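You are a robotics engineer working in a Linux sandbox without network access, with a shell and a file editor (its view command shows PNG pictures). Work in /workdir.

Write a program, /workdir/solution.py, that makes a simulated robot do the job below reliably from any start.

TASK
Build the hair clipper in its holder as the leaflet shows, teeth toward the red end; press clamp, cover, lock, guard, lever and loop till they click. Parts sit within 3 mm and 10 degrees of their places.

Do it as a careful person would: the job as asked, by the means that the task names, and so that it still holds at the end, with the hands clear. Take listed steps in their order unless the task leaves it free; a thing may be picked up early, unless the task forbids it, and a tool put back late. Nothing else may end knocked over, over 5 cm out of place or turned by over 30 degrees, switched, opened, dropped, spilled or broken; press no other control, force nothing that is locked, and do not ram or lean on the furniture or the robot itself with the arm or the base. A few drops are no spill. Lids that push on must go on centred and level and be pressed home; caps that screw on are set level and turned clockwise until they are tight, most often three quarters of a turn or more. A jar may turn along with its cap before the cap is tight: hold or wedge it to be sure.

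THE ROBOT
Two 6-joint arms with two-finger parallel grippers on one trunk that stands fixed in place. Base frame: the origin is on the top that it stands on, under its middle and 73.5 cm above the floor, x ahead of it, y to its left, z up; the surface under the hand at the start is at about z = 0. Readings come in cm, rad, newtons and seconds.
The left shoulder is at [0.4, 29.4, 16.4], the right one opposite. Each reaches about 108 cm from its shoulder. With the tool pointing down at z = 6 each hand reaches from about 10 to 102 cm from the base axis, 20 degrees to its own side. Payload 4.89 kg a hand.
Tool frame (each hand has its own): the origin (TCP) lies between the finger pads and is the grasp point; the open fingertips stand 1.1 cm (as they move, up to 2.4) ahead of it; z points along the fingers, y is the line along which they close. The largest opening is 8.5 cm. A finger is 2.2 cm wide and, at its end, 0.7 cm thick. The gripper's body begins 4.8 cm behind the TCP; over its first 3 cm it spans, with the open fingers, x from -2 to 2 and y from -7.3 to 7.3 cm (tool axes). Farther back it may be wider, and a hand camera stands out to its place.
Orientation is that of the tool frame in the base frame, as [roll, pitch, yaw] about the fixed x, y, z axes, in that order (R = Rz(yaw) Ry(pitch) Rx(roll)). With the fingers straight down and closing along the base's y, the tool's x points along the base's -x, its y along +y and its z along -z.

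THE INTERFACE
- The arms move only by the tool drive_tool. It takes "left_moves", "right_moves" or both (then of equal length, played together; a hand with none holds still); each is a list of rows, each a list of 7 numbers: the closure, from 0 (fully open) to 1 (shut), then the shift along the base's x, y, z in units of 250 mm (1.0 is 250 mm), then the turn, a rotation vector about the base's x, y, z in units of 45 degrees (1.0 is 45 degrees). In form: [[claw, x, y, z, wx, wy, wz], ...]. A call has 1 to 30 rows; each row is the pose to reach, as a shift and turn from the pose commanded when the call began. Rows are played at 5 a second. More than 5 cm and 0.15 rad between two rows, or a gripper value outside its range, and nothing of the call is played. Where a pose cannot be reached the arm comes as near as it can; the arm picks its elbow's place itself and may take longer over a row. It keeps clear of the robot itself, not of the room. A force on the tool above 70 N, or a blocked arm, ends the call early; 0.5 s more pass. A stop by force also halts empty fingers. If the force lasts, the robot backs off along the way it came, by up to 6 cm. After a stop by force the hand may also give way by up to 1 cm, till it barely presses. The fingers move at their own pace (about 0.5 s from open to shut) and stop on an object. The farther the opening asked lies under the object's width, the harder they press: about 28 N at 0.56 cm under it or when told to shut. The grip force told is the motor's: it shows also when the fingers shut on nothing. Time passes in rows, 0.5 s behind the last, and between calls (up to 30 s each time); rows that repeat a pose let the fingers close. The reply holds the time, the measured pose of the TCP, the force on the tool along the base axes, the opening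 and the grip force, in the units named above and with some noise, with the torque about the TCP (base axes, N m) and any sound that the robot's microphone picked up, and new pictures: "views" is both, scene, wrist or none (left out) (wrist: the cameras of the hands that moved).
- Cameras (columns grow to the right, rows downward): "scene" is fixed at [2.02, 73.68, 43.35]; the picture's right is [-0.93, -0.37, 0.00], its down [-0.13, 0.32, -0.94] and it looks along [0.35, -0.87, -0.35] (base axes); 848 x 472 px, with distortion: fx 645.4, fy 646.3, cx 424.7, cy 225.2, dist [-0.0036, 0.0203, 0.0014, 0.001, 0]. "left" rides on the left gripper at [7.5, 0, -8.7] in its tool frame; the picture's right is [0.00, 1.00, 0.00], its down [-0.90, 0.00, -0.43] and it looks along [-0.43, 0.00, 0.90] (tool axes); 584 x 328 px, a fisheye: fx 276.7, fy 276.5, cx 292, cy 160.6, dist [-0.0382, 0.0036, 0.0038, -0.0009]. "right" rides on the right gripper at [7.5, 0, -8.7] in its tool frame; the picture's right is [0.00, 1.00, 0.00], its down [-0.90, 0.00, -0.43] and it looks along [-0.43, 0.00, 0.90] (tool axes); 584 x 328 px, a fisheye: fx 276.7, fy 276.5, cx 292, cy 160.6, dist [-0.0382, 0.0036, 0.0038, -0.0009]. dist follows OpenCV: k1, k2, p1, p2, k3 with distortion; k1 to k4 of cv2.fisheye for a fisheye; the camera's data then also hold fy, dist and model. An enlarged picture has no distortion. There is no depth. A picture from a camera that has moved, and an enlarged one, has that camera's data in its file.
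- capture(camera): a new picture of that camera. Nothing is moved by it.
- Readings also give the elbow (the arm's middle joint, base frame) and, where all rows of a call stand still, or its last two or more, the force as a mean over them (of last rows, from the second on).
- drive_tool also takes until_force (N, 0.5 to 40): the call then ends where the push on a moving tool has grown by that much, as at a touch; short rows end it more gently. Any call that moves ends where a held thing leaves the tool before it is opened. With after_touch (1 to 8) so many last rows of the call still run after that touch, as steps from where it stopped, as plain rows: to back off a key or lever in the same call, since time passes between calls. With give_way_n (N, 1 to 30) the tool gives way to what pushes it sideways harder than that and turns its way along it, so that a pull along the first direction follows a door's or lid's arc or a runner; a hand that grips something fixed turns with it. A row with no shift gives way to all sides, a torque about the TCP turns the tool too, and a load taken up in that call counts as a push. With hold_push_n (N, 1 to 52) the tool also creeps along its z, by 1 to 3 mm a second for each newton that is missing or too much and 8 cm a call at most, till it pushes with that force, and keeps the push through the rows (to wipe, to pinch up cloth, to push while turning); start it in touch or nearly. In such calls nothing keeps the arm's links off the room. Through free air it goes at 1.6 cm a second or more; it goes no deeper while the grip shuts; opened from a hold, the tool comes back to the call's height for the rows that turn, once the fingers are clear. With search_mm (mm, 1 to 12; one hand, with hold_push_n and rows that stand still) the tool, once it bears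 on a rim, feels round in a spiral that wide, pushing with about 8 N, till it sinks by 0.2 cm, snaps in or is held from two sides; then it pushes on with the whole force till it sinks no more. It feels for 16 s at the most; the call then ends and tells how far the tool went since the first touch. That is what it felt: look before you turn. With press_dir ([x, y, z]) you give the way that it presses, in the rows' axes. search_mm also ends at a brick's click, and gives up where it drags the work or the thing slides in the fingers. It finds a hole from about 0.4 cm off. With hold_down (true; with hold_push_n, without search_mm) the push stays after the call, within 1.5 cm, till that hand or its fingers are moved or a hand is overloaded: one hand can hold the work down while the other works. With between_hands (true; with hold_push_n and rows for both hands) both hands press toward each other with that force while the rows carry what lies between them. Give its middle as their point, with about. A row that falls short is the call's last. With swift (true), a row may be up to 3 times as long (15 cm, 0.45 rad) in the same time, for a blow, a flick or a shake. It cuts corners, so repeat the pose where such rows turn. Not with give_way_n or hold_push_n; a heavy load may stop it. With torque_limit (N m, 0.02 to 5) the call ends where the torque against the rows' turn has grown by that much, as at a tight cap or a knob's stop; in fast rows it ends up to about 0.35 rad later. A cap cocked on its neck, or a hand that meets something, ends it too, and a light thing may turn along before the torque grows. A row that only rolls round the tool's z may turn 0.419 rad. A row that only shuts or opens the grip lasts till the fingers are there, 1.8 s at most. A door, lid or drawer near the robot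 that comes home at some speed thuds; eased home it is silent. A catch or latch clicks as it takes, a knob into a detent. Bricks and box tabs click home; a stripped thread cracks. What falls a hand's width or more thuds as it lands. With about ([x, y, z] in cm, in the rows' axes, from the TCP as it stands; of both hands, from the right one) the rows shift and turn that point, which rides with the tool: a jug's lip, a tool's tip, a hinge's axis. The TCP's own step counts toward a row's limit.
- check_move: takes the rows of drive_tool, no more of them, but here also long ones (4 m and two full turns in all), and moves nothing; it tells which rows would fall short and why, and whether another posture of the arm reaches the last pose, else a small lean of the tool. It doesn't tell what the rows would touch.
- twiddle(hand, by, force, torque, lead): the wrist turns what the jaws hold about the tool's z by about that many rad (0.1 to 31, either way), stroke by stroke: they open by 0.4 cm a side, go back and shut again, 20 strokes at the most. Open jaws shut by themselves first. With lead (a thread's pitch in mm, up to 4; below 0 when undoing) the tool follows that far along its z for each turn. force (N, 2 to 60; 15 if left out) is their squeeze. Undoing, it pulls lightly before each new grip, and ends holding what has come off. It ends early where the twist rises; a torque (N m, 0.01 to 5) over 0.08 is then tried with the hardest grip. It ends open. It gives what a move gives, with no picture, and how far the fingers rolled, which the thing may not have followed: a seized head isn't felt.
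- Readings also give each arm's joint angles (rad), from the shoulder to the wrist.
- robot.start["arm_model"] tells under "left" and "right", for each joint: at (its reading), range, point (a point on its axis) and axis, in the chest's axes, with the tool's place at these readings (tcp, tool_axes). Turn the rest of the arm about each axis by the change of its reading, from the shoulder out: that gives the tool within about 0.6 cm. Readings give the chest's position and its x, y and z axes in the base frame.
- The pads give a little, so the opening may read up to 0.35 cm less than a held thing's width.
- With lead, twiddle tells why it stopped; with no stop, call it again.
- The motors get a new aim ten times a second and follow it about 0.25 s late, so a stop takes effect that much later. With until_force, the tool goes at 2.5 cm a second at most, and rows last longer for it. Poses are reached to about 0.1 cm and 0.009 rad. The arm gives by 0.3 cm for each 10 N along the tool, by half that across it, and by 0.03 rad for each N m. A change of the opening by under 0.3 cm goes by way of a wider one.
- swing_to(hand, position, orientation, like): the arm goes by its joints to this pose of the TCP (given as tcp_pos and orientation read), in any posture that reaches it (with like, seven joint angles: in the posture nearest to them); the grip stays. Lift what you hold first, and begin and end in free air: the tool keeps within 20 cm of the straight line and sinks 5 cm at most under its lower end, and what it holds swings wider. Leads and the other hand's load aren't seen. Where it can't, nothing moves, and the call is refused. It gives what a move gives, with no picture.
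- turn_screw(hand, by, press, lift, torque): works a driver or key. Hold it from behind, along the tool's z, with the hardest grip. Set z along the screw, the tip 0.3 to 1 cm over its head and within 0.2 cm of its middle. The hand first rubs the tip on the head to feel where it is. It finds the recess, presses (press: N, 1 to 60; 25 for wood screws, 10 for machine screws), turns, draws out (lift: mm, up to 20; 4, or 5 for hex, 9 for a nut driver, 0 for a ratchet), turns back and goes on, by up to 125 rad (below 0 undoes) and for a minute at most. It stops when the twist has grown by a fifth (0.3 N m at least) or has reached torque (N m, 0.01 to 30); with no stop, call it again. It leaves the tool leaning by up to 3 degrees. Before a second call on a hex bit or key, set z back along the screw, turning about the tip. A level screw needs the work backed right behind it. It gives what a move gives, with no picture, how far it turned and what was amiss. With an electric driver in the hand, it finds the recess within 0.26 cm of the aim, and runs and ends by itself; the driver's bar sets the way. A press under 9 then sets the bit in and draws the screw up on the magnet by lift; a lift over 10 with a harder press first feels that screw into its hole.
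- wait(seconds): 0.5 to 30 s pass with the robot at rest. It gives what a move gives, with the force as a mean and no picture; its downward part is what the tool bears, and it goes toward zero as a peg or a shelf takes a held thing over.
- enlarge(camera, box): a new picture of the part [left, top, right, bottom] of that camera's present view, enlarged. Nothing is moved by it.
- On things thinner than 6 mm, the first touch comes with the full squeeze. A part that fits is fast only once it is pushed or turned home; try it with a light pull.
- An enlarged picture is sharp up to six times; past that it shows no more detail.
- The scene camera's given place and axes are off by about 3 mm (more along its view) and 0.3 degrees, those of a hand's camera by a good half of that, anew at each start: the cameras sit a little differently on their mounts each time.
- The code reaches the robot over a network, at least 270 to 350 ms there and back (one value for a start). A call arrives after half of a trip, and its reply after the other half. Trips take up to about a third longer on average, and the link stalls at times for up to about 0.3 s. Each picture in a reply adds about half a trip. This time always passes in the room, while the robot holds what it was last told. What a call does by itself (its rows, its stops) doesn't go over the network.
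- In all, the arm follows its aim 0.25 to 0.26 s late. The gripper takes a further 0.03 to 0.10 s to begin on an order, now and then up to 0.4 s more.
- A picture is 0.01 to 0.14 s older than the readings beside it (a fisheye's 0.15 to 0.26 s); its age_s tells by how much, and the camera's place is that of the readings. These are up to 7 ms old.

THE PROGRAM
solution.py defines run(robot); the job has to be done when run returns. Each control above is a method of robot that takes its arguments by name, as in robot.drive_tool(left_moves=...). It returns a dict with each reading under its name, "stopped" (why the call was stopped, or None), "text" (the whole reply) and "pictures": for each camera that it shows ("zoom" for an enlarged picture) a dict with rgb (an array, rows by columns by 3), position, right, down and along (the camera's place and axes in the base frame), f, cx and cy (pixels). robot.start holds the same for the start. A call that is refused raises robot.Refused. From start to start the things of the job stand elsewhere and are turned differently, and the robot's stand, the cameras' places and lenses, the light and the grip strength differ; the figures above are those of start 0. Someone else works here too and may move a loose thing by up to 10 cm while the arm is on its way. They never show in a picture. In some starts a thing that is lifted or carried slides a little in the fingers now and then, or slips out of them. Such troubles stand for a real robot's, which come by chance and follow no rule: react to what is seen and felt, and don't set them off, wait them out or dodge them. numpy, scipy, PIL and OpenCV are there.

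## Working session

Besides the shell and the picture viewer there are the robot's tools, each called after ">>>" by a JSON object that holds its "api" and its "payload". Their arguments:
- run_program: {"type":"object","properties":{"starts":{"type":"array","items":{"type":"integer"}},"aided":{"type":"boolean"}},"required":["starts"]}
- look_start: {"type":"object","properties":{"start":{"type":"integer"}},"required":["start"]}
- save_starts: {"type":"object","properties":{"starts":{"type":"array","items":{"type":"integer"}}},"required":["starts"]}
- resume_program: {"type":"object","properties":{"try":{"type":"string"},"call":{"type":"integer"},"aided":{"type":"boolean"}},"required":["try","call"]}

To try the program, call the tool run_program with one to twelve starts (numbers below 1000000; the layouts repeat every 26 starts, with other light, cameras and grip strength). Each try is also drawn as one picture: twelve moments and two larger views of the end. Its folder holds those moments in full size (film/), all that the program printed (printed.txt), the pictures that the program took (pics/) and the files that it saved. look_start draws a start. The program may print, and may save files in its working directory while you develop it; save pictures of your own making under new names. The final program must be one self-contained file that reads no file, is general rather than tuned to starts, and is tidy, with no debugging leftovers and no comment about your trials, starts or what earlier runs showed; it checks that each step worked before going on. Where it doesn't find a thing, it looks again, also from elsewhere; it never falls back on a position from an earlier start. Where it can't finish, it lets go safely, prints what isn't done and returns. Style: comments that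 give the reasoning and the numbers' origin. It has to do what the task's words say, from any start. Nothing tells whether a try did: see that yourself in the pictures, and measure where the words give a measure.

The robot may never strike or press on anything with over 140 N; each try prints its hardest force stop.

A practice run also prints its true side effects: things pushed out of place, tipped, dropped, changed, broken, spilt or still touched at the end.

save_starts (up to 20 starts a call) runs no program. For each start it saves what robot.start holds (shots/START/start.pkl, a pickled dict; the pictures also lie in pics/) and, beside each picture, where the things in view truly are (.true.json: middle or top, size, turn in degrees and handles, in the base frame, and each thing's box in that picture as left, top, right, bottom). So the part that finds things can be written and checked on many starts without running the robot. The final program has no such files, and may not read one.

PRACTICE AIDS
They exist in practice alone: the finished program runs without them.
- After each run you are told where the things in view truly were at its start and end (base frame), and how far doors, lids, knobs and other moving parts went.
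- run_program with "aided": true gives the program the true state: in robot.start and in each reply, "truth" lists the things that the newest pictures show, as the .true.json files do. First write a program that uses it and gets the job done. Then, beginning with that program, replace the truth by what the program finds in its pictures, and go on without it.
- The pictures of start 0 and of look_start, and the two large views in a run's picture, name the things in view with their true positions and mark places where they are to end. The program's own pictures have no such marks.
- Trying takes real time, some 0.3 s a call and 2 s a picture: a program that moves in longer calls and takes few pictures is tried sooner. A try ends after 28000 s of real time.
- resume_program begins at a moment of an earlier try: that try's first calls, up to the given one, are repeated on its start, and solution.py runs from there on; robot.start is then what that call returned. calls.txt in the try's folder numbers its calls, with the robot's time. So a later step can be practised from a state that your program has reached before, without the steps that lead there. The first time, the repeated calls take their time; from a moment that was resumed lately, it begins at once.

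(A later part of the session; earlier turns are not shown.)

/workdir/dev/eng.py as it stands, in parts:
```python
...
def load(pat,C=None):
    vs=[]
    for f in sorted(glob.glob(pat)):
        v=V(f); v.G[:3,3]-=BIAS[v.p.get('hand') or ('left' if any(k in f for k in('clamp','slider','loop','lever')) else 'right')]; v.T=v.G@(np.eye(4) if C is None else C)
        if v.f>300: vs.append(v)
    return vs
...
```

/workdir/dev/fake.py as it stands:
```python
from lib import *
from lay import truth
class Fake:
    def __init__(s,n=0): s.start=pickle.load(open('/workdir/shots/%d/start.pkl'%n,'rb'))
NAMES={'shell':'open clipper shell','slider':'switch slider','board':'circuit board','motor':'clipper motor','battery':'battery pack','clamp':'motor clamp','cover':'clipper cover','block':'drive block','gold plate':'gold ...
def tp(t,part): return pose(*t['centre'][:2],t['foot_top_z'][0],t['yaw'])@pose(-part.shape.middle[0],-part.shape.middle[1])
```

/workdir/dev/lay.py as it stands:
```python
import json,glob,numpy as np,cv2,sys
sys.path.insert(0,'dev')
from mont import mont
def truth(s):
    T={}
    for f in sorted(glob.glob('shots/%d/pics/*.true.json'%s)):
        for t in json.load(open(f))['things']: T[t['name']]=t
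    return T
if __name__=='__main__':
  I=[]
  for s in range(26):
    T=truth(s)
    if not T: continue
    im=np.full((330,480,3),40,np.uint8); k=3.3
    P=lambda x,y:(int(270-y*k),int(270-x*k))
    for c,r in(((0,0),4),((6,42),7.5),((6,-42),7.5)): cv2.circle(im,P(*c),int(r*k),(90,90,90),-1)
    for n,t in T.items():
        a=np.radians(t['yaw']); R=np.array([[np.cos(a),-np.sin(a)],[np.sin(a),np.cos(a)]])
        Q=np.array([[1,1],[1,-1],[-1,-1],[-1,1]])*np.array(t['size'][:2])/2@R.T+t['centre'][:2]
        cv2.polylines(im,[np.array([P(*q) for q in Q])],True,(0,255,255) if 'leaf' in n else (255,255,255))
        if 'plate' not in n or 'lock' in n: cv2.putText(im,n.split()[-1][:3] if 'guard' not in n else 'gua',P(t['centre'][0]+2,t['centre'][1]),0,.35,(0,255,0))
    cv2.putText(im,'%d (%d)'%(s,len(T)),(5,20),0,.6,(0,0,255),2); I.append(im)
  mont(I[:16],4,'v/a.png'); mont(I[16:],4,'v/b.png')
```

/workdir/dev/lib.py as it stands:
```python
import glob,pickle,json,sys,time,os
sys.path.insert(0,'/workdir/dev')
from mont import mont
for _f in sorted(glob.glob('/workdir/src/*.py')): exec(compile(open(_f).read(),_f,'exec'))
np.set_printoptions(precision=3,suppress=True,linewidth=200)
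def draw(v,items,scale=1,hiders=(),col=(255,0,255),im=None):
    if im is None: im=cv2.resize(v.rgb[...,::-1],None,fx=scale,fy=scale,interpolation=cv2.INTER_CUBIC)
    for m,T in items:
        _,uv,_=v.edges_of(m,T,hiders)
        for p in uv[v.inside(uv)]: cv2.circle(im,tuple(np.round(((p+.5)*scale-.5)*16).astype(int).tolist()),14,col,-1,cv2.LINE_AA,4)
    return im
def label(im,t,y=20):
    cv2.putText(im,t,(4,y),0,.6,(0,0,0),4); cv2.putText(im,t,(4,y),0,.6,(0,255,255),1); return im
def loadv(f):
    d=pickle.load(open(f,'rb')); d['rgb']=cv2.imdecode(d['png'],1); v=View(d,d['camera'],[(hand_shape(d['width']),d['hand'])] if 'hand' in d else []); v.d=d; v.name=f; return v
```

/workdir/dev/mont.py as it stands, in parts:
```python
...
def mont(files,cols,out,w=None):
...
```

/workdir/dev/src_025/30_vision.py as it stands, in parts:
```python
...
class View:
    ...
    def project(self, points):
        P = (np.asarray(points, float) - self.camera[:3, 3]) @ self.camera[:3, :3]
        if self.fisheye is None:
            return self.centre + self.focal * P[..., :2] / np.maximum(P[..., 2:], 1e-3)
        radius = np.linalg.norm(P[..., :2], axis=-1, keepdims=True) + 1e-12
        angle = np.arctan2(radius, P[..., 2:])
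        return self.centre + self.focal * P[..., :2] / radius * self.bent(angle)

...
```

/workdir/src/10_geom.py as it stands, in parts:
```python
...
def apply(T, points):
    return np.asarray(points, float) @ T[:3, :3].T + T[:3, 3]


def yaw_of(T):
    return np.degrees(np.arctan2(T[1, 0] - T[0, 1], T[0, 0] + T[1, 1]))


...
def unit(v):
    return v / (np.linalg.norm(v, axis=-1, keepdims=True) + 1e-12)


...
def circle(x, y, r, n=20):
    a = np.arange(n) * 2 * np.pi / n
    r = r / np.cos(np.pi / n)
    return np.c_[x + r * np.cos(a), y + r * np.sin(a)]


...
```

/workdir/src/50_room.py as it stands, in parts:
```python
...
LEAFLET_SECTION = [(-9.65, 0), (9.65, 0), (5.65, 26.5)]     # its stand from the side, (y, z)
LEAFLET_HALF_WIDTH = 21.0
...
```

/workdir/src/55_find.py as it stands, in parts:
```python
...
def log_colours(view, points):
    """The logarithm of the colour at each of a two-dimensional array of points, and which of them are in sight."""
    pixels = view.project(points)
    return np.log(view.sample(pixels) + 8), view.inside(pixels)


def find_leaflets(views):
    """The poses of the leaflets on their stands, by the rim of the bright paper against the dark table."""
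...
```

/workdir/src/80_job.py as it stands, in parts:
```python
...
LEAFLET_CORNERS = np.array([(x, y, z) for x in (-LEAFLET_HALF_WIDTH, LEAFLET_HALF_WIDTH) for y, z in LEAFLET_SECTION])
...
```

```bash
cd /workdir && ls runs/030_start14 | grep -i block | grep jpg; sed -n 262,300p runs/030_start14/calls.txt | cut -c1-260; cat dev/mont.py; cat dev/raw.py
```

```text
062_block_recognise.jpg
063_block_grasp.jpg
064_block_grasp.jpg
065_block_recognise.jpg
066_block_grasp.jpg
067_block_recognise.jpg
068_block_grasp.jpg
069_block_recognise.jpg
070_block_grasp.jpg
071_block_recognise.jpg
072_block_grasp.jpg
073_block_recognise.jpg
074_block_grasp.jpg
075_block_recognise.jpg
076_block_grasp.jpg
077_block_recognise.jpg
078_block_grasp.jpg
079_block_recognise.jpg
080_block_grasp.jpg
081_block_grasp.jpg
082_block_insert.jpg
083_block_seated.jpg
262 593.1 s drive_tool
263 593.5 s enlarge
264 595.7 s drive_tool
265 596.2 s check_move
266 599.5 s drive_tool
267 603.6 s drive_tool
268 605.0 s drive_tool
269 607.1 s drive_tool
270 607.5 s check_move
271 612.2 s drive_tool
272 612.5 s enlarge
273 613.5 s check_move
274 617.6 s drive_tool
275 618.0 s enlarge
276 619.4 s drive_tool
277 620.4 s drive_tool
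278 621.5 s drive_tool
279 622.8 s drive_tool
280 624.9 s drive_tool
281 625.2 s check_move
282 632.4 s drive_tool
283 633.6 s drive_tool
284 633.9 s enlarge
285 635.0 s check_move
286 639.2 s drive_tool
287 639.5 s enlarge
288 640.9 s drive_tool
289 642.0 s drive_tool
290 643.4 s drive_tool
291 645.4 s drive_tool
292 650.5 s drive_tool
293 650.9 s check_move
294 656.1 s drive_tool
295 656.5 s enlarge
296 657.5 s check_move
297 661.6 s drive_tool
298 661.9 s enlarge
299 663.4 s drive_tool
300 664.7 s drive_tool
import sys,cv2,numpy as np
def mont(files,cols,out,w=None):
    ims=[cv2.imread(f) if isinstance(f,str) else f for f in files]
    if w is None: w=ims[0].shape[1]
    ims=[cv2.resize(i,(w,int(i.shape[0]*w/i.shape[1])),interpolation=cv2.INTER_AREA) for i in ims]
    h=max(i.shape[0] for i in ims)
    rows=(len(ims)+cols-1)//cols
    M=np.zeros((rows*h,cols*w,3),np.uint8)
    for k,i in enumerate(ims):
        M[(k//cols)*h:(k//cols)*h+i.shape[0],(k%cols)*w:(k%cols+1)*w]=i
    cv2.imwrite(out,M)
if __name__=='__main__':
    mont(sys.argv[4:],int(sys.argv[2]),sys.argv[1],int(sys.argv[3]))
from lib import *
ims=[label(cv2.resize(loadv(f).rgb[...,::-1],(int(sys.argv[2]),)*2),f.split('/')[1][4:]+' '+f.split('/')[-1][:-4][:22]) for f in sys.argv[3:]]
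mont(ims,int(sys.argv[1]),'v/a.png')
```

```bash
cd /workdir && python3 dev/mont.py v/a.png 4 400 runs/030_start14/06[2-8]_block*.jpg runs/030_start14/07[02]_block*.jpg runs/030_start14/08[01]_block*.jpg; grep -n "== block" -A60 runs/030_start14/log.txt | cut -c1-330 | sed -n 14,48p
```

```text
90-  recognise True q [0.93 0.93 0.93] at [41.0, 0.0, 0.5] err [ 0. -0.] -0 tilt 0 est 0
91-      [665 300] stopped in row 3 (left hand): TOUCH [-0.7, -0.2, -0.2] 4.6
92-  grasp ('left', False, 0, 0) w 4.6 False False
93-  recognise True q [0.92 0.92 0.92] at [41.0, 0.0, 0.5] err [-0.  0.] -0 tilt 0 est 0
94-      [684 310] stopped in row 3 (left hand): TOUCH [0.5, 0.6, 0.5] 4.61
95-  grasp ('left', False, 180, 0) w 4.61 False False
96-  recognise True q [0.93 0.93 0.93] at [41.0, 0.0, 0.5] err [ 0. -0.] -0 tilt 0 est 0
97-      [704 320] stopped in row 2 (left hand): TOUCH [-0.3, -0.4, -0.4] 4.57
98-  grasp ('left', False, 0, 0) w 4.57 False False
99-  recognise True q [0.92 0.92 0.92] at [41.0, 0.0, 0.5] err [ 0. -0.] -0 tilt 0 est 0
100-      [726 333] stopped in row 3 (left hand): TOUCH [0.2, 0.0, 0.9] 4.62
101-  grasp ('left', False, 180, 0) w 4.62 False False
102-  recognise True q [0.94 0.94 0.94] at [41.0, 0.0, 0.5] err [-0.  -0.1] -0 tilt 0 est 0
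103-      [751 344] stopped in row 3 (right hand): TOUCH [-1.2, -0.1, -0.1] 4.58
104-  grasp ('right', False, 0, 0) w 4.58 False False
105-  recognise True q [0.93 0.93 0.93] at [41.0, 0.0, 0.5] err [-0. -0.] -0 tilt 0 est 0
106-      [772 355] stopped in row 3 (right hand): TOUCH [-0.7, -0.1, 0.2] 4.62
107-  grasp ('right', False, 180, 0) w 3.39 [-0.007 -0.002  0.197  0.002 -0.004 -0.003] 161
108-  in fingers True [-0. -0. -0. -0. -0.  0.] q0 0.94 max 0.95 w 3.39
109-      [787 364] stopped in row 17 (right hand): TOUCH [0.1, -0.3, -0.3] 3.39
110-  lower True off [-0.    0.04  0.02] F [ 0.1 -0.3 -0.3] w 3.39
111-  seated True [0.89 0.28 0.6  0.62 0.63 0.63] shell [-1.357  0.019  0.   ]
112-  truth in seat [ 0.05 -0.04  0.06] yaw -0 tilt 0 [4.6, 5.5]
113-== gold plate t 792 call 368 cpu 123
114-  recognise True q [0.77 0.76 0.75] at [17.0, -13.6, 1.5] err [0. 0.] -0 tilt 0 est 0
115-  grasp ('right', False, 0, 0) w 4.01 [-0.077  0.003  0.027  0.002 -0.004 -0.006] 136
116-  in fingers True [-0.   -0.01  0.    0.    0.   -0.  ] q0 0.78 max 0.78 w 4.01
117-      [826 387] stopped in row 5 (right hand): TOUCH [-0.3, -0.1, -0.2] 4.01
118-      [830 390] stopped in row 5 (right hand): TOUCH [0.7, -0.1, 0.0] 4.01
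119-      [848 391] the right tool went since the first touch: [0.05, -0.13, -0.12] [-0.5, 6.6, 6.4] 4.01
120-  lower True off [ 0.13  0.05 -0.13] F [-1.09 -0.59  7.5 ] w 4.01
121-  seated True [0.74 0.3  0.52 0.55 0.6  0.59] shell [-1.212  0.039  0.004]
122-  truth in seat [ 0.05  0.01 -0.01] yaw -0 tilt 0 [5.5, 5.8]
123-== steel plate t 852 call 395 cpu 125
124-  recognise True q [0.83 0.83 0.82] at [15.0, -20.1, 1.6] err [-0.  0.] -0 tilt 0 est 0
```

View /workdir/v/a.png

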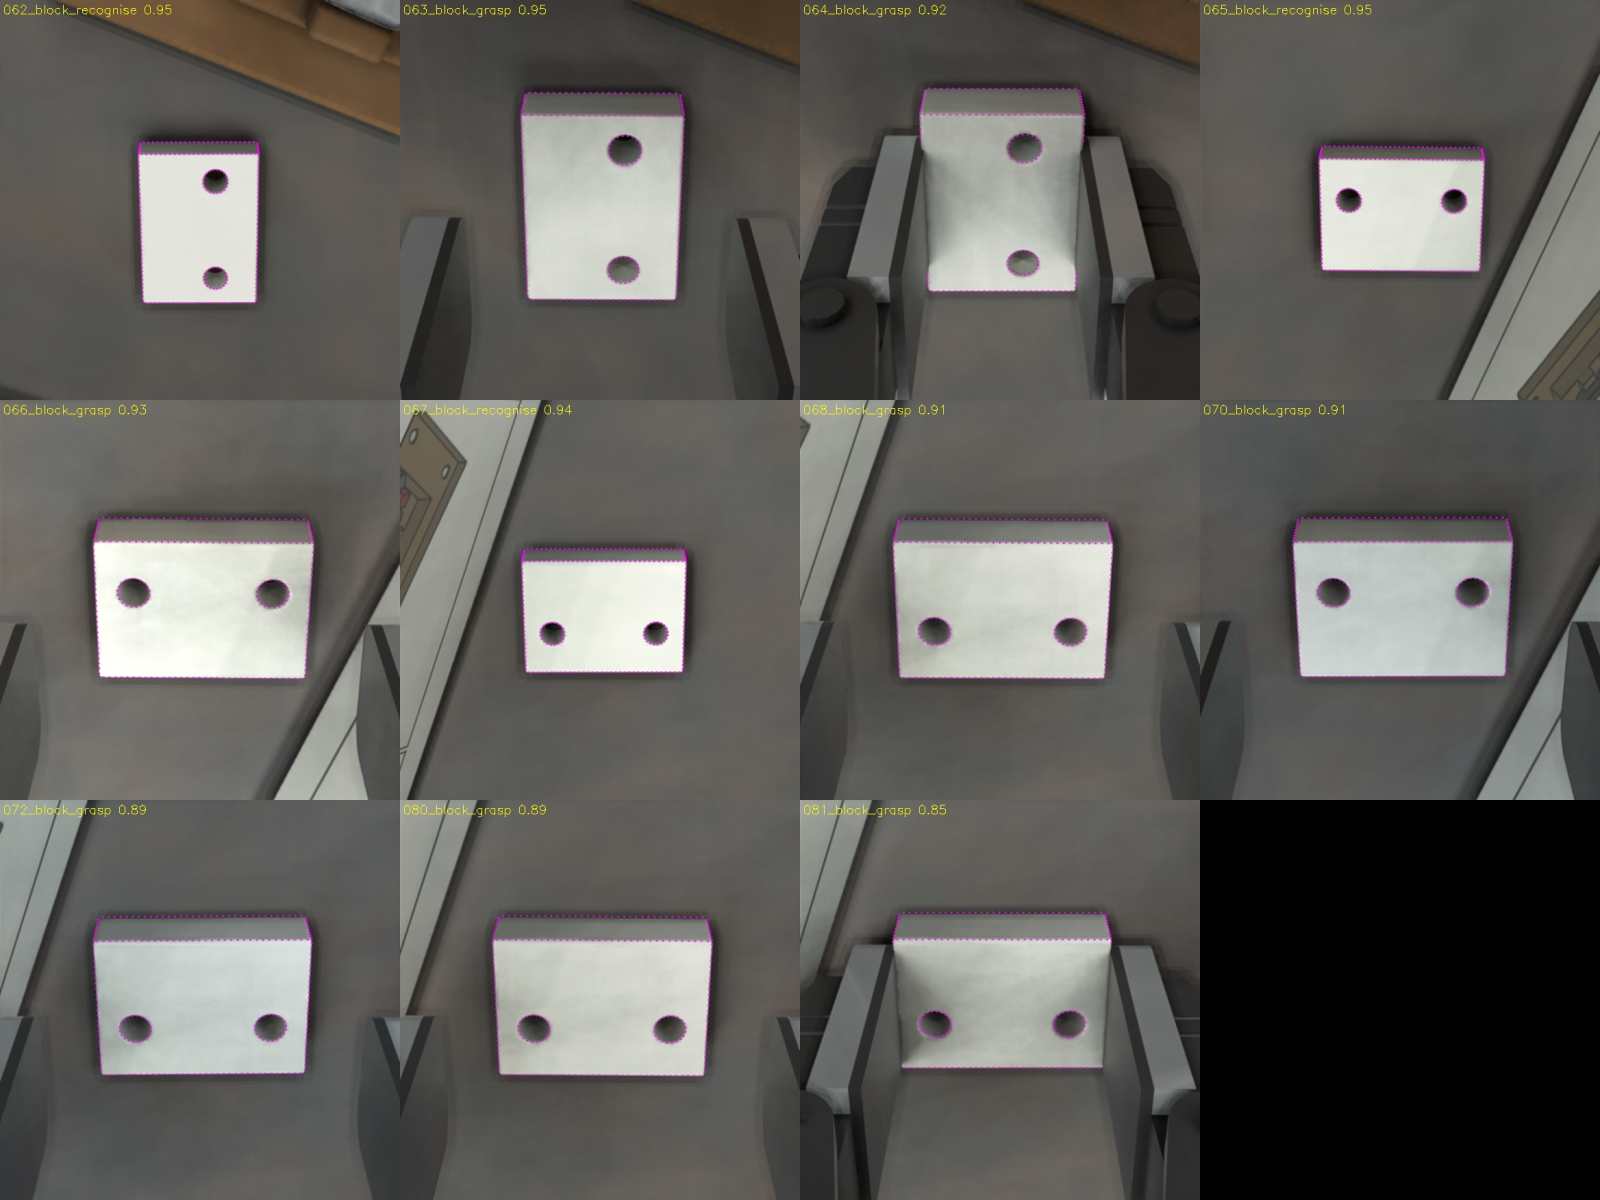

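```bash
cd /workdir && cat src/55_find.py; cat dev/t17.py | head -40; ls runs/030_start14 | grep -v "^[0-9]"
```

```text
# ---------------------------------------------------------------- finding things on the table

TABLE_BACK = -4.0       # the robot stands at the table's back edge
LEFT_END = 62.0         # of the part of the table that is searched
# The parts' mean colours against the table's, as tones_of gives them.
TONES = {"shell": (-.64, -.07, .1), "slider": (-.13, .57, -.51), "board": (-.17, -.28, -.2), "motor": (.23, -.03, 0),
         "battery": (.04, -.38, .5), "clamp": (.42, .07, -.88), "cover": (-.21, -.06, .06), "block": (.67, -.04, .01),
         "gold plate": (.24, .14, -.66), "steel plate": (.56, -.04, .04), "lock": (-.39, .8, -.02),
         "guard": (-.35, -.1, .11), "lever": (.36, -.07, .05), "loop": (-.24, -.61, .06)}


def log_colours(view, points):
    """The logarithm of the colour at each of a two-dimensional array of points, and which of them are in sight."""
    pixels = view.project(points)
    return np.log(view.sample(pixels) + 8), view.inside(pixels)


def find_leaflets(views):
    """The poses of the leaflets on their stands, by the rim of the bright paper against the dark table."""
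    slope = unit(np.r_[0, np.subtract(LEAFLET_SECTION[2], LEAFLET_SECTION[0])])
    foot = np.r_[0, LEAFLET_SECTION[0][0], 0.3]
    rim = [(foot + [x, 0, 0], -slope) for x in np.linspace(-19, 19, 14)]
    # From outside the stand's foot plate ends the bright patch, from inside the sloping sheet does.
    rim += [(foot + [side * LEAFLET_HALF_WIDTH, 0, 0] + way * d, np.array([side, 0, 0]))
            for side in (1, -1) for way in (slope, np.array([0, 1, 0])) for d in (2, 4, 6, 8)]
    points, outward = np.array(rim).transpose(1, 0, 2)

    def merits(places, offset):
        turns = Rotation.from_euler("z", places[:, 2:], degrees=True).as_matrix()
        merit = []
        for view in views:
            (inner, seen), (outer, also) = (log_colours(view, np.einsum("nij,kj->nki", turns, points + d * outward)
                                                        + (places * [1, 1, 0])[:, None]) for d in (-offset, offset))
            merit.append((np.clip((inner - outer).min(2) / 0.4, -1, 1) * (seen & also)).mean(1))
        return np.max(merit, axis=0)
    places = np.mgrid[40:72:1.5, -40:95:1.5, -105:-74:3.0].reshape(3, -1).T      # a leaflet faces the robot
    merit, found = merits(places, 1.3), []
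    while len(found) < 2 and merit.max() > 0.3:
        near = places[merit.argmax()] + np.mgrid[-1.8:1.9:0.3, -1.8:1.9:0.3, -4:4.1:0.8].reshape(3, -1).T
        x, y, yaw = near[(merits(near, 0.4) + merits(near, 0.8)).argmax()]
        found.append(pose(x, y, 0, yaw))
        merit[np.abs(places[:, 1] - y) < 2 * LEAFLET_HALF_WIDTH] = 0
    return found


def find_right_edge(view, base):
    """Where the table ends beyond the arm's base: the first line along which its colour steps."""
    ys = np.arange(base[1] - 6.5, base[1] - 28, -0.25)
    colours, _ = log_colours(view, np.array([[(x, y, 0) for x in np.arange(18, 50.0)] for y in ys]))
    steps = np.median(np.linalg.norm(colours[4:] - colours[:-4], axis=2), axis=1)
    return ys[2 + np.argmax(steps > min(0.1, 0.5 * steps.max()))]


def find_holder(view, shape):
    """The holder is the one wooden thing that is over 6 cm wide; its x points to the red end."""
    grid = np.mgrid[12:50:0.25, -40:40:0.25, 2:3].reshape(3, 152, 320).transpose(1, 2, 0)
    colours, seen = log_colours(view, grid)
    warmth = colours[..., 0] - colours[..., 2]
    wood = ((warmth > np.median(warmth) + 0.25) & seen).astype(np.uint8)
    wood = cv2.morphologyEx(cv2.morphologyEx(wood, cv2.MORPH_CLOSE, np.ones((3, 3))), cv2.MORPH_OPEN,
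                            cv2.getStructuringElement(cv2.MORPH_ELLIPSE, (25, 25)))
    count, labels = cv2.connectedComponents(wood)
    T, quality = max((place_of(view, shape, pose(*grid[labels == label].mean(0)[:2]), 3, np.arange(0, 360, 2.0))
                      for label in range(1, count)), key=lambda f: f[1], default=(None, 0))
    if quality < 0.2:
        return None
    ends = [T, T @ pose(yaw=180)]
    tops = [apply(end, [(x, y, 3.86) for x in (7.3, 7.9, 8.5) for y in (-0.8, 0, 0.8)]) for end in ends]
    colours, _ = log_colours(view, np.array(tops))
    return ends[(colours[..., 0] - colours[..., 1]).max(1).argmax()]


def free_table(view, room, balls, solids):
    """Which pixels show the table or what lies loose on it. balls: the arms. solids: (corners, pose)."""
    pixels = np.dstack(np.meshgrid(*(np.arange(n) for n in view.size)))
    x, y, _ = view.meet(pixels, 0).transpose(2, 0, 1)
    free = ((x > TABLE_BACK) & (x < room.front) & (y > room.right + 1) & (y < LEFT_END + 4)).astype(np.uint8)
    cube = np.array(list(np.ndindex(3, 3, 3))) - 1.0
    hulls = [ball[:3] + ball[3] * unit(cube) for ball in balls] + [apply(T, corners) for corners, T in solids]
    for hull in hulls:
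        if ((hull - view.camera[:3, 3]) @ view.camera[:3, 2]).min() > 1:
            cv2.fillConvexPoly(free, cv2.convexHull(view.project(hull).astype(np.int32)), 0)
    return cv2.erode(free, np.ones((9, 9))) > 0


def spots(view, free):
    """The outlines (pixels) of what stands out from the table by its sharp edges."""
    slope = np.linalg.norm(np.concatenate(np.gradient(np.log(view.smooth + 8), axis=(0, 1)), axis=2), axis=2)
    edges = ((slope > max(0.05, 4 * np.median(slope[free]))) & free).astype(np.uint8)
    edges = cv2.morphologyEx(edges, cv2.MORPH_CLOSE, np.ones((5, 5)))
    return [outline[:, 0] for outline in cv2.findContours(edges, cv2.RETR_EXTERNAL, cv2.CHAIN_APPROX_SIMPLE)[0]]


def tones_of(view, free):
    """Each pixel's colour against the table's, which takes out the light's: as brightness, redness and blueness."""
    colours = np.log(view.smooth + 8)
    red, green, blue = (colours - np.median(colours[free], axis=0)).transpose(2, 0, 1)
    return np.dstack([green, red - green, blue - green])


def off_tone(part, tone):
    """How unlike the part's a tone is, in units of what lamps and cameras do to it."""
    usual = np.array(TONES[part.name])
    return np.linalg.norm((tone - usual) / np.r_[0.22, 0.05 + 0.2 * np.abs(usual[1:]).max() * np.ones(2)], axis=-1)


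def merit_of(view, tones, part, T, quality):
    """How well a fit explains the picture: the share of edges found, less for a wrong colour or what is cut off."""
    pixels = view.project(apply(T, part.shape.inner))
    seen = view.inside(pixels)
    if seen.mean() < 0.5:
        return 0.0
    column, row = pixels[seen].astype(int).T
    return quality * seen.mean() * np.exp(-(off_tone(part, tones[row, column].mean(0)) / 4) ** 2)


def sightings(view, free, parts):
    """The ways to explain a spot on the table by one of the parts, as (merit, part, pose)."""
    tones, found = tones_of(view, free), []
    scale = view.scale(view.meet(view.size / 2, 0))
    marked = [(cv2.minAreaRect(view.meet(outline, 0.8)[:, :2].astype(np.float32)),
               np.nonzero(cv2.fillPoly(np.zeros(free.shape, np.uint8), [outline], 1))) for outline in spots(view, free)]
    for part, stance in [(part, stance) for part in parts for stance in part.stances()]:
        width, length = np.sort(np.ptp(apply(stance, part.shape.hull)[:, :2], axis=0))
        blurred = cv2.blur(tones, (1 + int(0.6 * width * scale),) * 2)
        turns = np.arange(0, 360 / part.fold if upright(stance) else 360, 4 if length > 6 else 9)
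        for (middle, sides, _), (rows, columns) in marked:
            off = off_tone(part, blurred[rows, columns])
            if min(sides) < 0.7 * width or max(sides) < 0.7 * length or off.min() > 3:
                continue
            # Shadows make a spot about 2 cm larger than its part; a still larger one holds several things.
            near, radius, trust = middle, abs(max(sides) - length) / 2 + 0.5, 1.0
            if radius > 2.3 + length / 4:
                near, radius, trust = view.meet([columns[off.argmin()], rows[off.argmin()]], 1)[:2], length / 2 + 0.5, 0.8
            found += [(trust * merit_of(view, tones, part, T, quality), part, T)
                      for T, quality in placings(view, part.shape, pose(*near) @ stance, radius, turns, 2)]
    return found


def share_out(found, lying):
    """Adds to lying (part: pose) each part's best sighting that no better one has claimed."""
    def within(part, T, other, U):
        middle = np.r_[apply(T, part.shape.middle), 0][None]
        return gap_to_box(middle, U, other.low - [0, 0, 3], other.high + [0, 0, 3]) < 0.3
    # Chance fits a small part more easily than a large one.
    for merit, part, T in sorted(found, key=lambda f: -f[0] - 0.02 * f[1].shape.reach):
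        if merit > 0.25 and part not in lying and \
                not any(within(part, T, *other) or within(*other, part, T) for other in lying.items()):
            lying[part] = T


def recognised(view, part, before):
    """The pose of the part within 2 cm of where it was before, and the share of its edges that were found."""
    shape, near = part.shape, pose(*apply(before, part.shape.middle)[:2])

    def share(found):
        """In doubt, the part lies the same way up as before."""
        return found[1] + 0.04 * (found[0][:3, 2] @ before[:3, 2] > 0.8)

    def support(found):
        """A stance that shows few edges fits by chance more easily than one that shows many."""
        return (share(found) - 0.3) * np.sqrt(len(view.edges_of(shape, found[0])[0]))
    stances = part.stances() + [shape.stance(before)] * (not upright(before))
    best = max((place_of(view, shape, near @ stance, 2, np.arange(0, 360, 4.0)) for stance in stances), key=support)
    # Look-alikes can crowd the true pose out of a scan, so each quarter turn gets a chance of its own.
    fits = [place_of(view, shape, best[0], 0.7, (turn - 3, turn, turn + 3)) for turn in (0, 90, 180, 270)]
    T, quality = max(best, *fits, key=share if upright(best[0]) else support)
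    return (contact_first(view, part, T) if part.name == "battery" else T), quality


def contact_first(view, battery, T):
    """A half turn about any of its axes changes the battery in little but where its gold contact is."""
    contact, middle = np.array([(2.1, 0, 1.93), (2.41, 0, 1.2), (2.3, 0.75, 1.82), (2.3, -0.75, 1.82)]), pose(z=0.95)

    def goldness(U):
        colours = log_colours(view, apply(U, contact)[None])[0][0]
        return (colours[:, 0] - colours[:, 2]) @ ~battery.shape.hides(contact, apply(inv(U), view.camera[:3, 3]))
    flips = [(1, 1, 1), (-1, -1, 1)] + [(1, -1, -1), (-1, 1, -1)] * battery.fallen
    return max((T @ middle @ np.diag([*flip, 1.0]) @ inv(middle) for flip in flips), key=goldness)
from fake import *
def job(run,part):
    st=pickle.load(open('runs/%s/state_%s.pkl'%(run,part),'rb'))
    class R: start=st['start']
    j=Job(R); j.room.leaflets,j.room.right,j.room.front=st['leaflets']; j.holder_at=st['H']; j.built=j.parts[:st['built']]; j.arm=j.arms[st['arm']]
    j.lying={p:st['lying'][p.name] for p in j.parts if p.name in st['lying']}; return j,j.parts[st['built']]
if __name__=='__main__':
  for run,name in(('019_start11','guard'),('019_start8','loop'),('019_start5','steel-plate'),('019_start12','lock')):
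    j,p=job(run,name); T=j.lying[p]; v=loadv(sorted(glob.glob('runs/%s/0*_sight.pkl'%run))[7]); r=v.d['truth'].get('ribbed rest')
    print(run,T[:3,3].round(1),round(yaw_of(T)),'bases',[a.base for a in j.arms],'leaf',[(L[:2,3].round(),round(yaw_of(L))) for L in j.room.leaflets],'rest',r and(r['centre'],r['yaw']))
    out=[]
    for h in holds_of(p,j.arms):
        s=[j.room.clearance(h.arm,h.hand(T)@pose(z=z),h.width+1.2) for z in(0,5,10)]; out.append((round(min(s),1),h.key,np.round(s,1).tolist()))
    for o in sorted(out,key=lambda o:-o[0])[:3]+[o for o in out if not o[1][1] and not o[1][3]]: print('   ',o[1:])
calls.txt
film
film.png
log.txt
pics
printed.txt
solution.py
state_battery.pkl
state_block.pkl
state_board.pkl
state_clamp.pkl
state_cover.pkl
state_gold-plate.pkl
state_guard.pkl
state_lever.pkl
state_lock.pkl
state_loop.pkl
state_motor.pkl
state_shell.pkl
state_slider.pkl
state_steel-plate.pkl
```

```bash
cd /workdir && cat > dev/t46.py <<'E'
from t17 import *
for run in sorted(glob.glob('runs/0[23]*_start*')):
    run=run.split('/')[1]
    try:
        st=pickle.load(open('runs/%s/state_shell.pkl'%run,'rb'))
    except Exception as e: continue
    L=st['leaflets']
    tr={}
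    for f in sorted(glob.glob('runs/%s/00*.pkl'%run)):
        t=pickle.load(open(f,'rb')).get('truth') or {}
        for k in t:
            if 'leaf' in k or 'stand' in k: tr[k]=t[k]
    print(run,[(T[:2,3].round(1).tolist(),round(yaw_of(T),1)) for T in L[0]],round(L[1],1),round(L[2],1),'|',[(k,v['centre'],v['yaw']) for k,v in tr.items()])
E
python3 dev/t46.py 2>&1 | cut -c1-260 | tail -40
```

```text
023_start17 [([61.0, 71.9], np.float64(-90.0)), ([60.7, 6.2], np.float64(-89.4))] -54.2 70.6 | [('clipper leaflet', [61.1, 6.4, 13.3], -89.0)]
023_start18 [([56.2, 2.0], np.float64(-91.4)), ([61.3, 76.7], np.float64(-89.2))] -49.5 66.4 | [('clipper leaflet', [56.6, 2.4, 13.3], -91.0)]
023_start19 [([60.7, 67.1], np.float64(-89.4)), ([59.2, 0.2], np.float64(-89.2))] -57.2 70.6 | [('clipper leaflet', [59.7, 0.4, 13.3], -89.0)]
023_start20 [([55.9, 6.2], np.float64(-90.2)), ([56.2, 71.9], np.float64(-89.2))] -54.5 65.6 | [('clipper leaflet', [56.3, 6.5, 13.3], -90.0)]
025_start17 [([60.7, 6.2], np.float64(-89.4)), ([61.0, 71.9], np.float64(-90.0))] -54.2 70.6 | [('clipper leaflet', [61.1, 6.4, 13.3], -89.0)]
025_start18 [([56.2, 2.0], np.float64(-91.4)), ([61.0, 76.7], np.float64(-90.0))] -49.5 66.4 | [('clipper leaflet', [56.6, 2.4, 13.3], -91.0)]
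025_start22 [([50.5, 3.8], np.float64(-87.8)), ([51.4, 77.0], np.float64(-89.2))] -49.8 60.9 | [('clipper leaflet', [50.7, 3.8, 13.3], -87.0), ('practice head leaflet', [51.4, 77.5, 13.3], -90.0)]
025_start23 [([61.0, 62.0], np.float64(-89.2)), ([60.4, -4.6], np.float64(-90.2))] -64.5 70.9 | [('clipper leaflet', [60.9, -4.5, 13.3], -90.0), ('practice head leaflet', [61.4, 62.5, 13.3], -90.0)]
025_start24 [([53.5, 10.7], np.float64(-91.6)), ([55.6, 72.2], np.float64(-89.2))] -54.5 63.7 | [('clipper leaflet', [54.1, 10.2, 13.3], -92.0), ('practice head leaflet', [56.4, 72.5, 13.3], -90.0)]
025_start25 [([55.9, 66.8], np.float64(-89.2)), ([55.9, -1.0], np.float64(-90.2))] -59.5 65.8 | [('clipper leaflet', [56.6, -0.8, 13.3], -90.0), ('practice head leaflet', [56.4, 67.5, 13.3], -90.0)]
025_start5 [([55.3, 5.3], np.float64(-90.0)), ([55.9, 71.6], np.float64(-89.2))] -54.2 65.0 | [('clipper leaflet', [55.9, 5.5, 13.3], -90.0)]
025_start6 [([61.0, 67.4], np.float64(-89.4)), ([59.2, 0.5], np.float64(-90.0))] -59.5 70.9 | [('clipper leaflet', [59.2, 0.7, 13.3], -90.0)]
030_start10 [([56.2, 62.6], np.float64(-88.6)), ([53.2, -4.6], np.float64(-90.6))] -64.2 66.4 | [('clipper leaflet', [53.5, -4.5, 13.3], -91.0)]
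030_start11 [([61.3, 57.2], np.float64(-89.2)), ([60.7, -8.8], np.float64(-88.4))] -69.0 71.2 | [('clipper leaflet', [60.8, -9.1, 13.3], -88.0)]
030_start12 [([61.0, 67.1], np.float64(-89.4)), ([60.7, 1.1], np.float64(-87.8))] -53.8 70.9 | [('clipper leaflet', [60.9, 1.1, 13.3], -88.0)]
030_start14 [([56.2, 67.1], np.float64(-90.0)), ([57.7, 0.8], np.float64(-87.0))] -59.2 65.9 | [('clipper leaflet', [53.3, 0.4, 13.3], -89.0)]
030_start15 [([61.3, 57.2], np.float64(-89.2)), ([59.8, -16.3], np.float64(-95.2))] -69.2 71.2 | [('clipper leaflet', [59.9, -16.6, 13.3], -95.0)]
030_start18 [([56.2, 2.0], np.float64(-91.4)), ([61.3, 76.7], np.float64(-89.2))] -49.5 66.4 | [('clipper leaflet', [56.6, 2.4, 13.3], -91.0)]
030_start2 [([54.1, 2.3], np.float64(-91.6)), ([55.9, 62.0], np.float64(-89.4))] -63.8 64.3 | [('clipper leaflet', [54.5, 2.8, 13.3], -91.0)]
030_start7 [([54.7, 5.0], np.float64(-88.4)), ([55.9, 72.2], np.float64(-89.4))] -54.2 64.9 | [('clipper leaflet', [55.1, 4.7, 13.3], -88.0)]
```

```bash
cd /workdir && cat dev/fake.py | head -60; cat dev/lib.py | head -60; ls runs/030_start14/*survey*; ls runs | wc -l; ls runs/*/001_-_survey.pkl | wc -l
```

```text
from lib import *
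from lay import truth
class Fake:
    def __init__(s,n=0): s.start=pickle.load(open('/workdir/shots/%d/start.pkl'%n,'rb'))
NAMES={'shell':'open clipper shell','slider':'switch slider','board':'circuit board','motor':'clipper motor','battery':'battery pack','clamp':'motor clamp','cover':'clipper cover','block':'drive block','gold plate':'gold comb plate','steel plate':'steel comb plate','lock':'plate lock','guard':'grey guard comb','lever':'taper lever','loop':'hanging loop'}
def tp(t,part): return pose(*t['centre'][:2],t['foot_top_z'][0],t['yaw'])@pose(-part.shape.middle[0],-part.shape.middle[1])
import glob,pickle,json,sys,time,os
sys.path.insert(0,'/workdir/dev')
from mont import mont
for _f in sorted(glob.glob('/workdir/src/*.py')): exec(compile(open(_f).read(),_f,'exec'))
np.set_printoptions(precision=3,suppress=True,linewidth=200)
def draw(v,items,scale=1,hiders=(),col=(255,0,255),im=None):
    if im is None: im=cv2.resize(v.rgb[...,::-1],None,fx=scale,fy=scale,interpolation=cv2.INTER_CUBIC)
    for m,T in items:
        _,uv,_=v.edges_of(m,T,hiders)
        for p in uv[v.inside(uv)]: cv2.circle(im,tuple(np.round(((p+.5)*scale-.5)*16).astype(int).tolist()),14,col,-1,cv2.LINE_AA,4)
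    return im
def label(im,t,y=20):
    cv2.putText(im,t,(4,y),0,.6,(0,0,0),4); cv2.putText(im,t,(4,y),0,.6,(0,255,255),1); return im
def loadv(f):
    d=pickle.load(open(f,'rb')); d['rgb']=cv2.imdecode(d['png'],1); v=View(d,d['camera'],[(hand_shape(d['width']),d['hand'])] if 'hand' in d else []); v.d=d; v.name=f; return v
runs/030_start14/001_-_survey.jpg
runs/030_start14/001_-_survey.pkl
runs/030_start14/010_-_survey.jpg
runs/030_start14/010_-_survey.pkl
72
52
```

```bash
cd /workdir && cat > dev/t47.py <<'E'
from fake import *
def show(run):
    vs=[loadv(f) for f in sorted(glob.glob('runs/%s/*_survey.pkl'%run))]
    L=find_leaflets(vs); ims=[]
    for v in vs:
        im=cv2.resize(v.rgb[...,::-1],None,fx=2,fy=2,interpolation=cv2.INTER_CUBIC)
        for T in L:
            C=apply(T,LEAFLET_CORNERS)
            for a,b in((0,1),(1,2),(2,0),(3,4),(4,5),(5,3),(0,3),(1,4),(2,5)):
                for p in v.project(np.linspace(C[a],C[b],30)): cv2.circle(im,tuple((p*2).astype(int).tolist()),1,(255,0,255),-1)
        ims.append(label(im,run))
    print(run,[(T[:2,3].round(1).tolist(),round(yaw_of(T),1)) for T in L])
    return ims
if __name__=='__main__':
    mont([i for r in sys.argv[1:] for i in show(r)],2,'v/a.png',900)
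E
python3 dev/t47.py 030_start14 030_start10
```

```text
030_start14 [([56.2, 67.1], np.float64(-90.0)), ([57.7, 0.8], np.float64(-87.0))]
030_start10 [([56.2, 62.6], np.float64(-88.6)), ([53.2, -4.6], np.float64(-90.6))]
```

View /workdir/v/a.png

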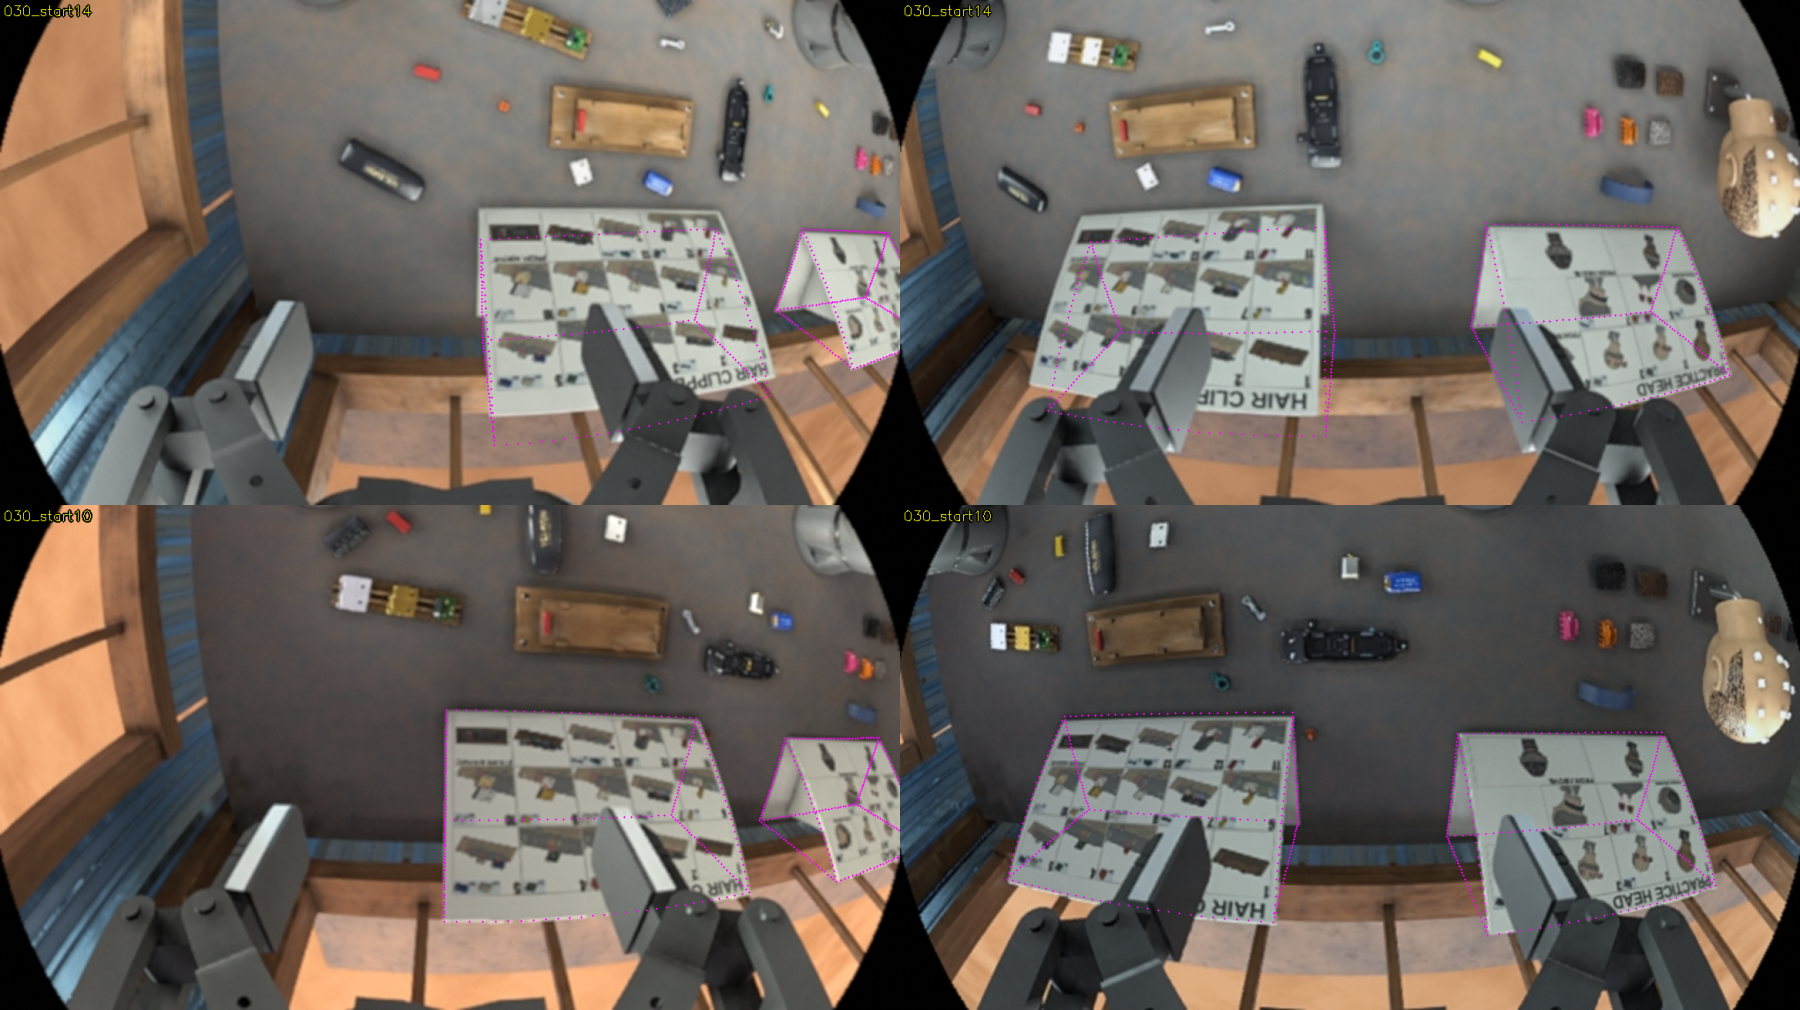

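```bash
cd /workdir && cat > dev/t48.py <<'E'
from fake import *
def variant(views,mode):
    slope = unit(np.r_[0, np.subtract(LEAFLET_SECTION[2], LEAFLET_SECTION[0])])
    foot = np.r_[0, LEAFLET_SECTION[0][0], 0.3]
    rim = [(foot + [x, 0, 0], -slope) for x in np.linspace(-19, 19, 14)]
    rim += [(foot + [side * LEAFLET_HALF_WIDTH, 0, 0] + way * d, np.array([side, 0, 0]))
            for side in (1, -1) for way in (slope, np.array([0, 1, 0])) for d in (2, 4, 6, 8)]
    points, outward = np.array(rim).transpose(1, 0, 2)
    def merits(places, a, b):
        turns = Rotation.from_euler("z", places[:, 2:], degrees=True).as_matrix()
        merit = []
        for view in views:
            (inner, seen), (outer, also) = (log_colours(view, np.einsum("nij,kj->nki", turns, points + d * outward)
                                                        + (places * [1, 1, 0])[:, None]) for d in (-a, b))
            merit.append((np.clip((inner - outer).min(2) / 0.4, -1, 1) * (seen & also)).mean(1))
        return np.max(merit, axis=0)
    places = np.mgrid[40:72:1.5, -40:95:1.5, -105:-74:3.0].reshape(3, -1).T
    merit, found = merits(places, 1.3,1.3), []
    while len(found) < 2 and merit.max() > 0.3:
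        r=1.8 if mode==0 else 6
        near = places[merit.argmax()] + np.mgrid[-r:r+.1:0.3, -1.8:1.9:0.3, -4:4.1:0.8].reshape(3, -1).T
        m=merits(near, 0.4,.4) + merits(near, 0.8,.8)
        if mode==2: m=m+merits(near,.5,3)
        x, y, yaw = near[m.argmax()]
        far=np.abs(near[:,0]-x)>2
        found.append((x,y,yaw,m.max(),m[far].max() if far.any() else 0,merit.max()))
        merit[np.abs(places[:, 1] - y) < 2 * LEAFLET_HALF_WIDTH] = 0
    return found
for run in sorted(glob.glob('runs/*/001_-_survey.pkl')):
    run=run.split('/')[1]
    tr=None
    for f in sorted(glob.glob('runs/%s/00*.pkl'%run)):
        t=pickle.load(open(f,'rb')).get('truth') or {}
        tr=t.get('clipper leaflet',tr)
    if tr is None: continue
    vs=[loadv(f) for f in sorted(glob.glob('runs/%s/*_survey.pkl'%run))]
    out=[]
    for V in (vs[:1],vs):
      for mode in (0,1,2):
        F=variant(V,mode)
        if not F: out.append('none'); continue
        f=min(F,key=lambda f:abs(f[1]-tr['centre'][1]))
        out.append('%5.1f %4.1f %3.0f (%.2f %.2f)'%(f[0]-tr['centre'][0],f[1]-tr['centre'][1],f[2]-tr['yaw'],f[3],f[4]))
    print(run.ljust(12),' | '.join(out),'%.2f'%f[5],flush=True)
E
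python3 dev/t48.py
```

```text
< truncated: earlier output is in /tmp/bash_jobs.1000/4c7b875aa419/stdout >
.60) 0.78
019_start14   -0.1 -0.5  -0 (1.49 0.53) |  -0.1 -0.5  -0 (1.49 0.99) |   0.2 -0.5   0 (2.10 1.41) |   4.7  0.1   2 (1.18 0.00) |  -0.1 -0.2  -0 (1.57 1.18) |  -0.1 -0.2  -0 (2.26 1.64) 0.67
019_start15   -0.4 -0.6   0 (1.53 0.00) |  -0.4 -0.6   0 (1.53 0.82) |  -0.1 -0.3   0 (2.33 1.30) |   0.2  0.0   1 (1.55 0.62) |   0.2  0.0   1 (1.55 0.82) |   0.2  0.0   1 (2.39 1.38) 0.76
019_start16   -0.1 -0.1   0 (1.66 0.61) |  -0.1 -0.1   0 (1.66 1.08) |  -0.1 -0.1  -1 (2.53 1.47) |  -0.1 -0.1  -0 (1.72 0.96) |  -0.1 -0.1  -0 (1.72 1.08) |  -0.1 -0.1  -0 (2.59 1.63) 0.76
019_start5     0.0 -0.2   1 (1.58 0.47) |   0.0 -0.2   1 (1.58 1.05) |   0.3  0.1   1 (2.26 1.52) |  -0.6 -0.2   0 (1.73 0.50) |  -0.6 -0.2   0 (1.73 1.18) |  -0.3 -0.2   0 (2.57 1.59) 0.81
019_start6     0.0 -0.2  -0 (1.63 0.58) |   0.0 -0.2  -0 (1.63 1.01) |   0.6  0.1   1 (2.46 1.53) |  -0.3 -0.2   1 (1.75 0.96) |  -0.3 -0.2   1 (1.75 1.22) |   0.0 -0.2   1 (2.61 1.63) 0.84
019_start7    -0.4 -0.6   0 (1.64 0.46) |  -0.4 -0.6   0 (1.64 0.95) |  -0.4 -0.3   0 (2.51 1.47) |  -0.4  0.3  -0 (1.75 0.99) |  -0.4  0.3  -0 (1.75 1.21) |  -0.1  0.0  -0 (2.64 1.72) 0.84
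019_start8     0.1 -0.5   1 (1.43 0.00) |   0.1 -0.5   1 (1.43 1.08) |   0.1 -0.5   1 (2.17 1.54) |   0.1  0.1  -0 (1.69 0.00) |   0.1  0.1  -0 (1.69 1.15) |   0.1  0.1   1 (2.53 1.54) 0.82
019_start9     0.0 -0.3   1 (1.41 0.55) |   0.0 -0.3   1 (1.41 0.97) |   0.3  0.0   2 (2.06 1.47) |   0.0  0.0   0 (1.63 0.68) |   0.0  0.0   0 (1.63 1.18) |   0.0  0.0   1 (2.37 1.61) 0.70
023_start17    0.2 -0.5   0 (1.34 0.49) |   0.2 -0.5   0 (1.34 1.05) |   0.2 -0.5   0 (1.99 1.51) |  -0.4 -0.2  -0 (1.74 0.57) |  -0.4 -0.2  -0 (1.74 1.12) |  -0.1 -0.2  -0 (2.49 1.51) 0.73
023_start18   -0.4 -0.4   0 (1.60 0.51) |  -0.4 -0.4   0 (1.60 0.94) |  -0.1 -0.4   1 (2.37 1.40) |  -0.4 -0.4  -0 (1.75 0.95) |  -0.4 -0.4  -0 (1.75 1.20) |  -0.4 -0.4  -0 (2.54 1.63) 0.76
023_start19   -0.2  0.1   0 (1.63 0.00) |  -0.2  0.1   0 (1.63 1.01) |  -0.2  0.1   0 (2.42 1.46) |  -0.5 -0.2  -0 (1.74 0.76) |  -0.5 -0.2  -0 (1.74 1.22) |  -0.5 -0.2  -0 (2.58 1.65) 0.84
023_start20   -0.1 -0.3   1 (1.41 0.36) |  -0.1 -0.3   1 (1.41 1.05) |  -0.1 -0.3   1 (2.18 1.52) |  -0.4 -0.3  -0 (1.71 0.47) |  -0.4 -0.3  -0 (1.71 1.19) |  -0.1 -0.3  -0 (2.55 1.60) 0.76
025_start17   -0.1 -0.5  -0 (1.42 0.00) |  -0.1 -0.5  -0 (1.42 1.09) |   0.2 -0.5   0 (2.09 1.56) |  -0.4 -0.2  -0 (1.72 0.50) |  -0.4 -0.2  -0 (1.72 1.17) |  -0.1 -0.2   0 (2.47 1.56) 0.75
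025_start18   -0.7 -0.4   0 (1.60 0.55) |  -0.7 -0.4   0 (1.60 0.89) |  -0.4 -0.1   0 (2.36 1.39) |  -0.4 -0.4  -0 (1.75 0.94) |  -0.4 -0.4  -0 (1.75 1.19) |  -0.4 -0.4  -0 (2.56 1.64) 0.76
025_start22    0.1 -0.3   1 (1.45 0.25) |   0.1 -0.3   1 (1.45 0.95) |   0.4  0.0   1 (2.15 1.44) |  -0.2  0.0  -1 (1.71 0.00) |  -0.2  0.0  -1 (1.71 1.14) |  -0.2  0.0   0 (2.56 1.45) 0.70
025_start23   -0.2 -0.1   1 (1.61 0.55) |  -0.2 -0.1   1 (1.61 1.13) |  -0.2 -0.1  -0 (2.41 1.52) |  -0.5 -0.1  -0 (1.67 0.55) |  -0.5 -0.1  -0 (1.67 1.13) |  -0.2 -0.1  -0 (2.46 1.58) 0.71
025_start24   -0.3 -0.7   2 (1.53 0.43) |  -0.3 -0.7   2 (1.53 1.03) |  -0.3 -0.4   1 (2.32 1.48) |  -0.6  0.5   0 (1.71 0.00) |  -0.6  0.5   0 (1.71 1.08) |  -0.6  0.5   0 (2.56 1.54) 0.87
025_start25   -0.4  0.1   1 (1.54 0.52) |  -0.4  0.1   1 (1.54 0.95) |  -0.1  0.1   1 (2.31 1.43) |  -0.7 -0.2  -0 (1.56 0.53) |  -0.7 -0.2  -0 (1.56 1.20) |  -0.4 -0.2  -0 (2.34 1.62) 0.73
025_start5    -0.3 -0.2   1 (1.59 0.19) |  -0.3 -0.2   1 (1.59 1.02) |   0.0  0.1   1 (2.26 1.52) |  -0.6 -0.2   0 (1.73 0.53) |  -0.6 -0.2   0 (1.73 1.19) |  -0.3 -0.5   0 (2.56 1.58) 0.82
025_start6     0.3  0.1   1 (1.62 0.00) |   0.3  0.1   1 (1.62 1.02) |   0.3  0.1   1 (2.49 1.46) |   0.0 -0.2   0 (1.75 0.74) |   0.0 -0.2   0 (1.75 1.22) |   0.0  0.1   0 (2.61 1.60) 0.84
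027_start0    -0.2  0.1   1 (1.43 0.59) |  -0.2  0.1   1 (1.43 1.01) |  -0.2  0.1   1 (2.09 1.43) |  -0.2 -0.2   0 (1.48 0.88) |  -0.2 -0.2   0 (1.48 1.01) |  -0.2 -0.2   0 (2.17 1.57) 0.65
Still running in the background as job /tmp/bash_jobs.1000/4c7b875aa419 (pid 10541).
```

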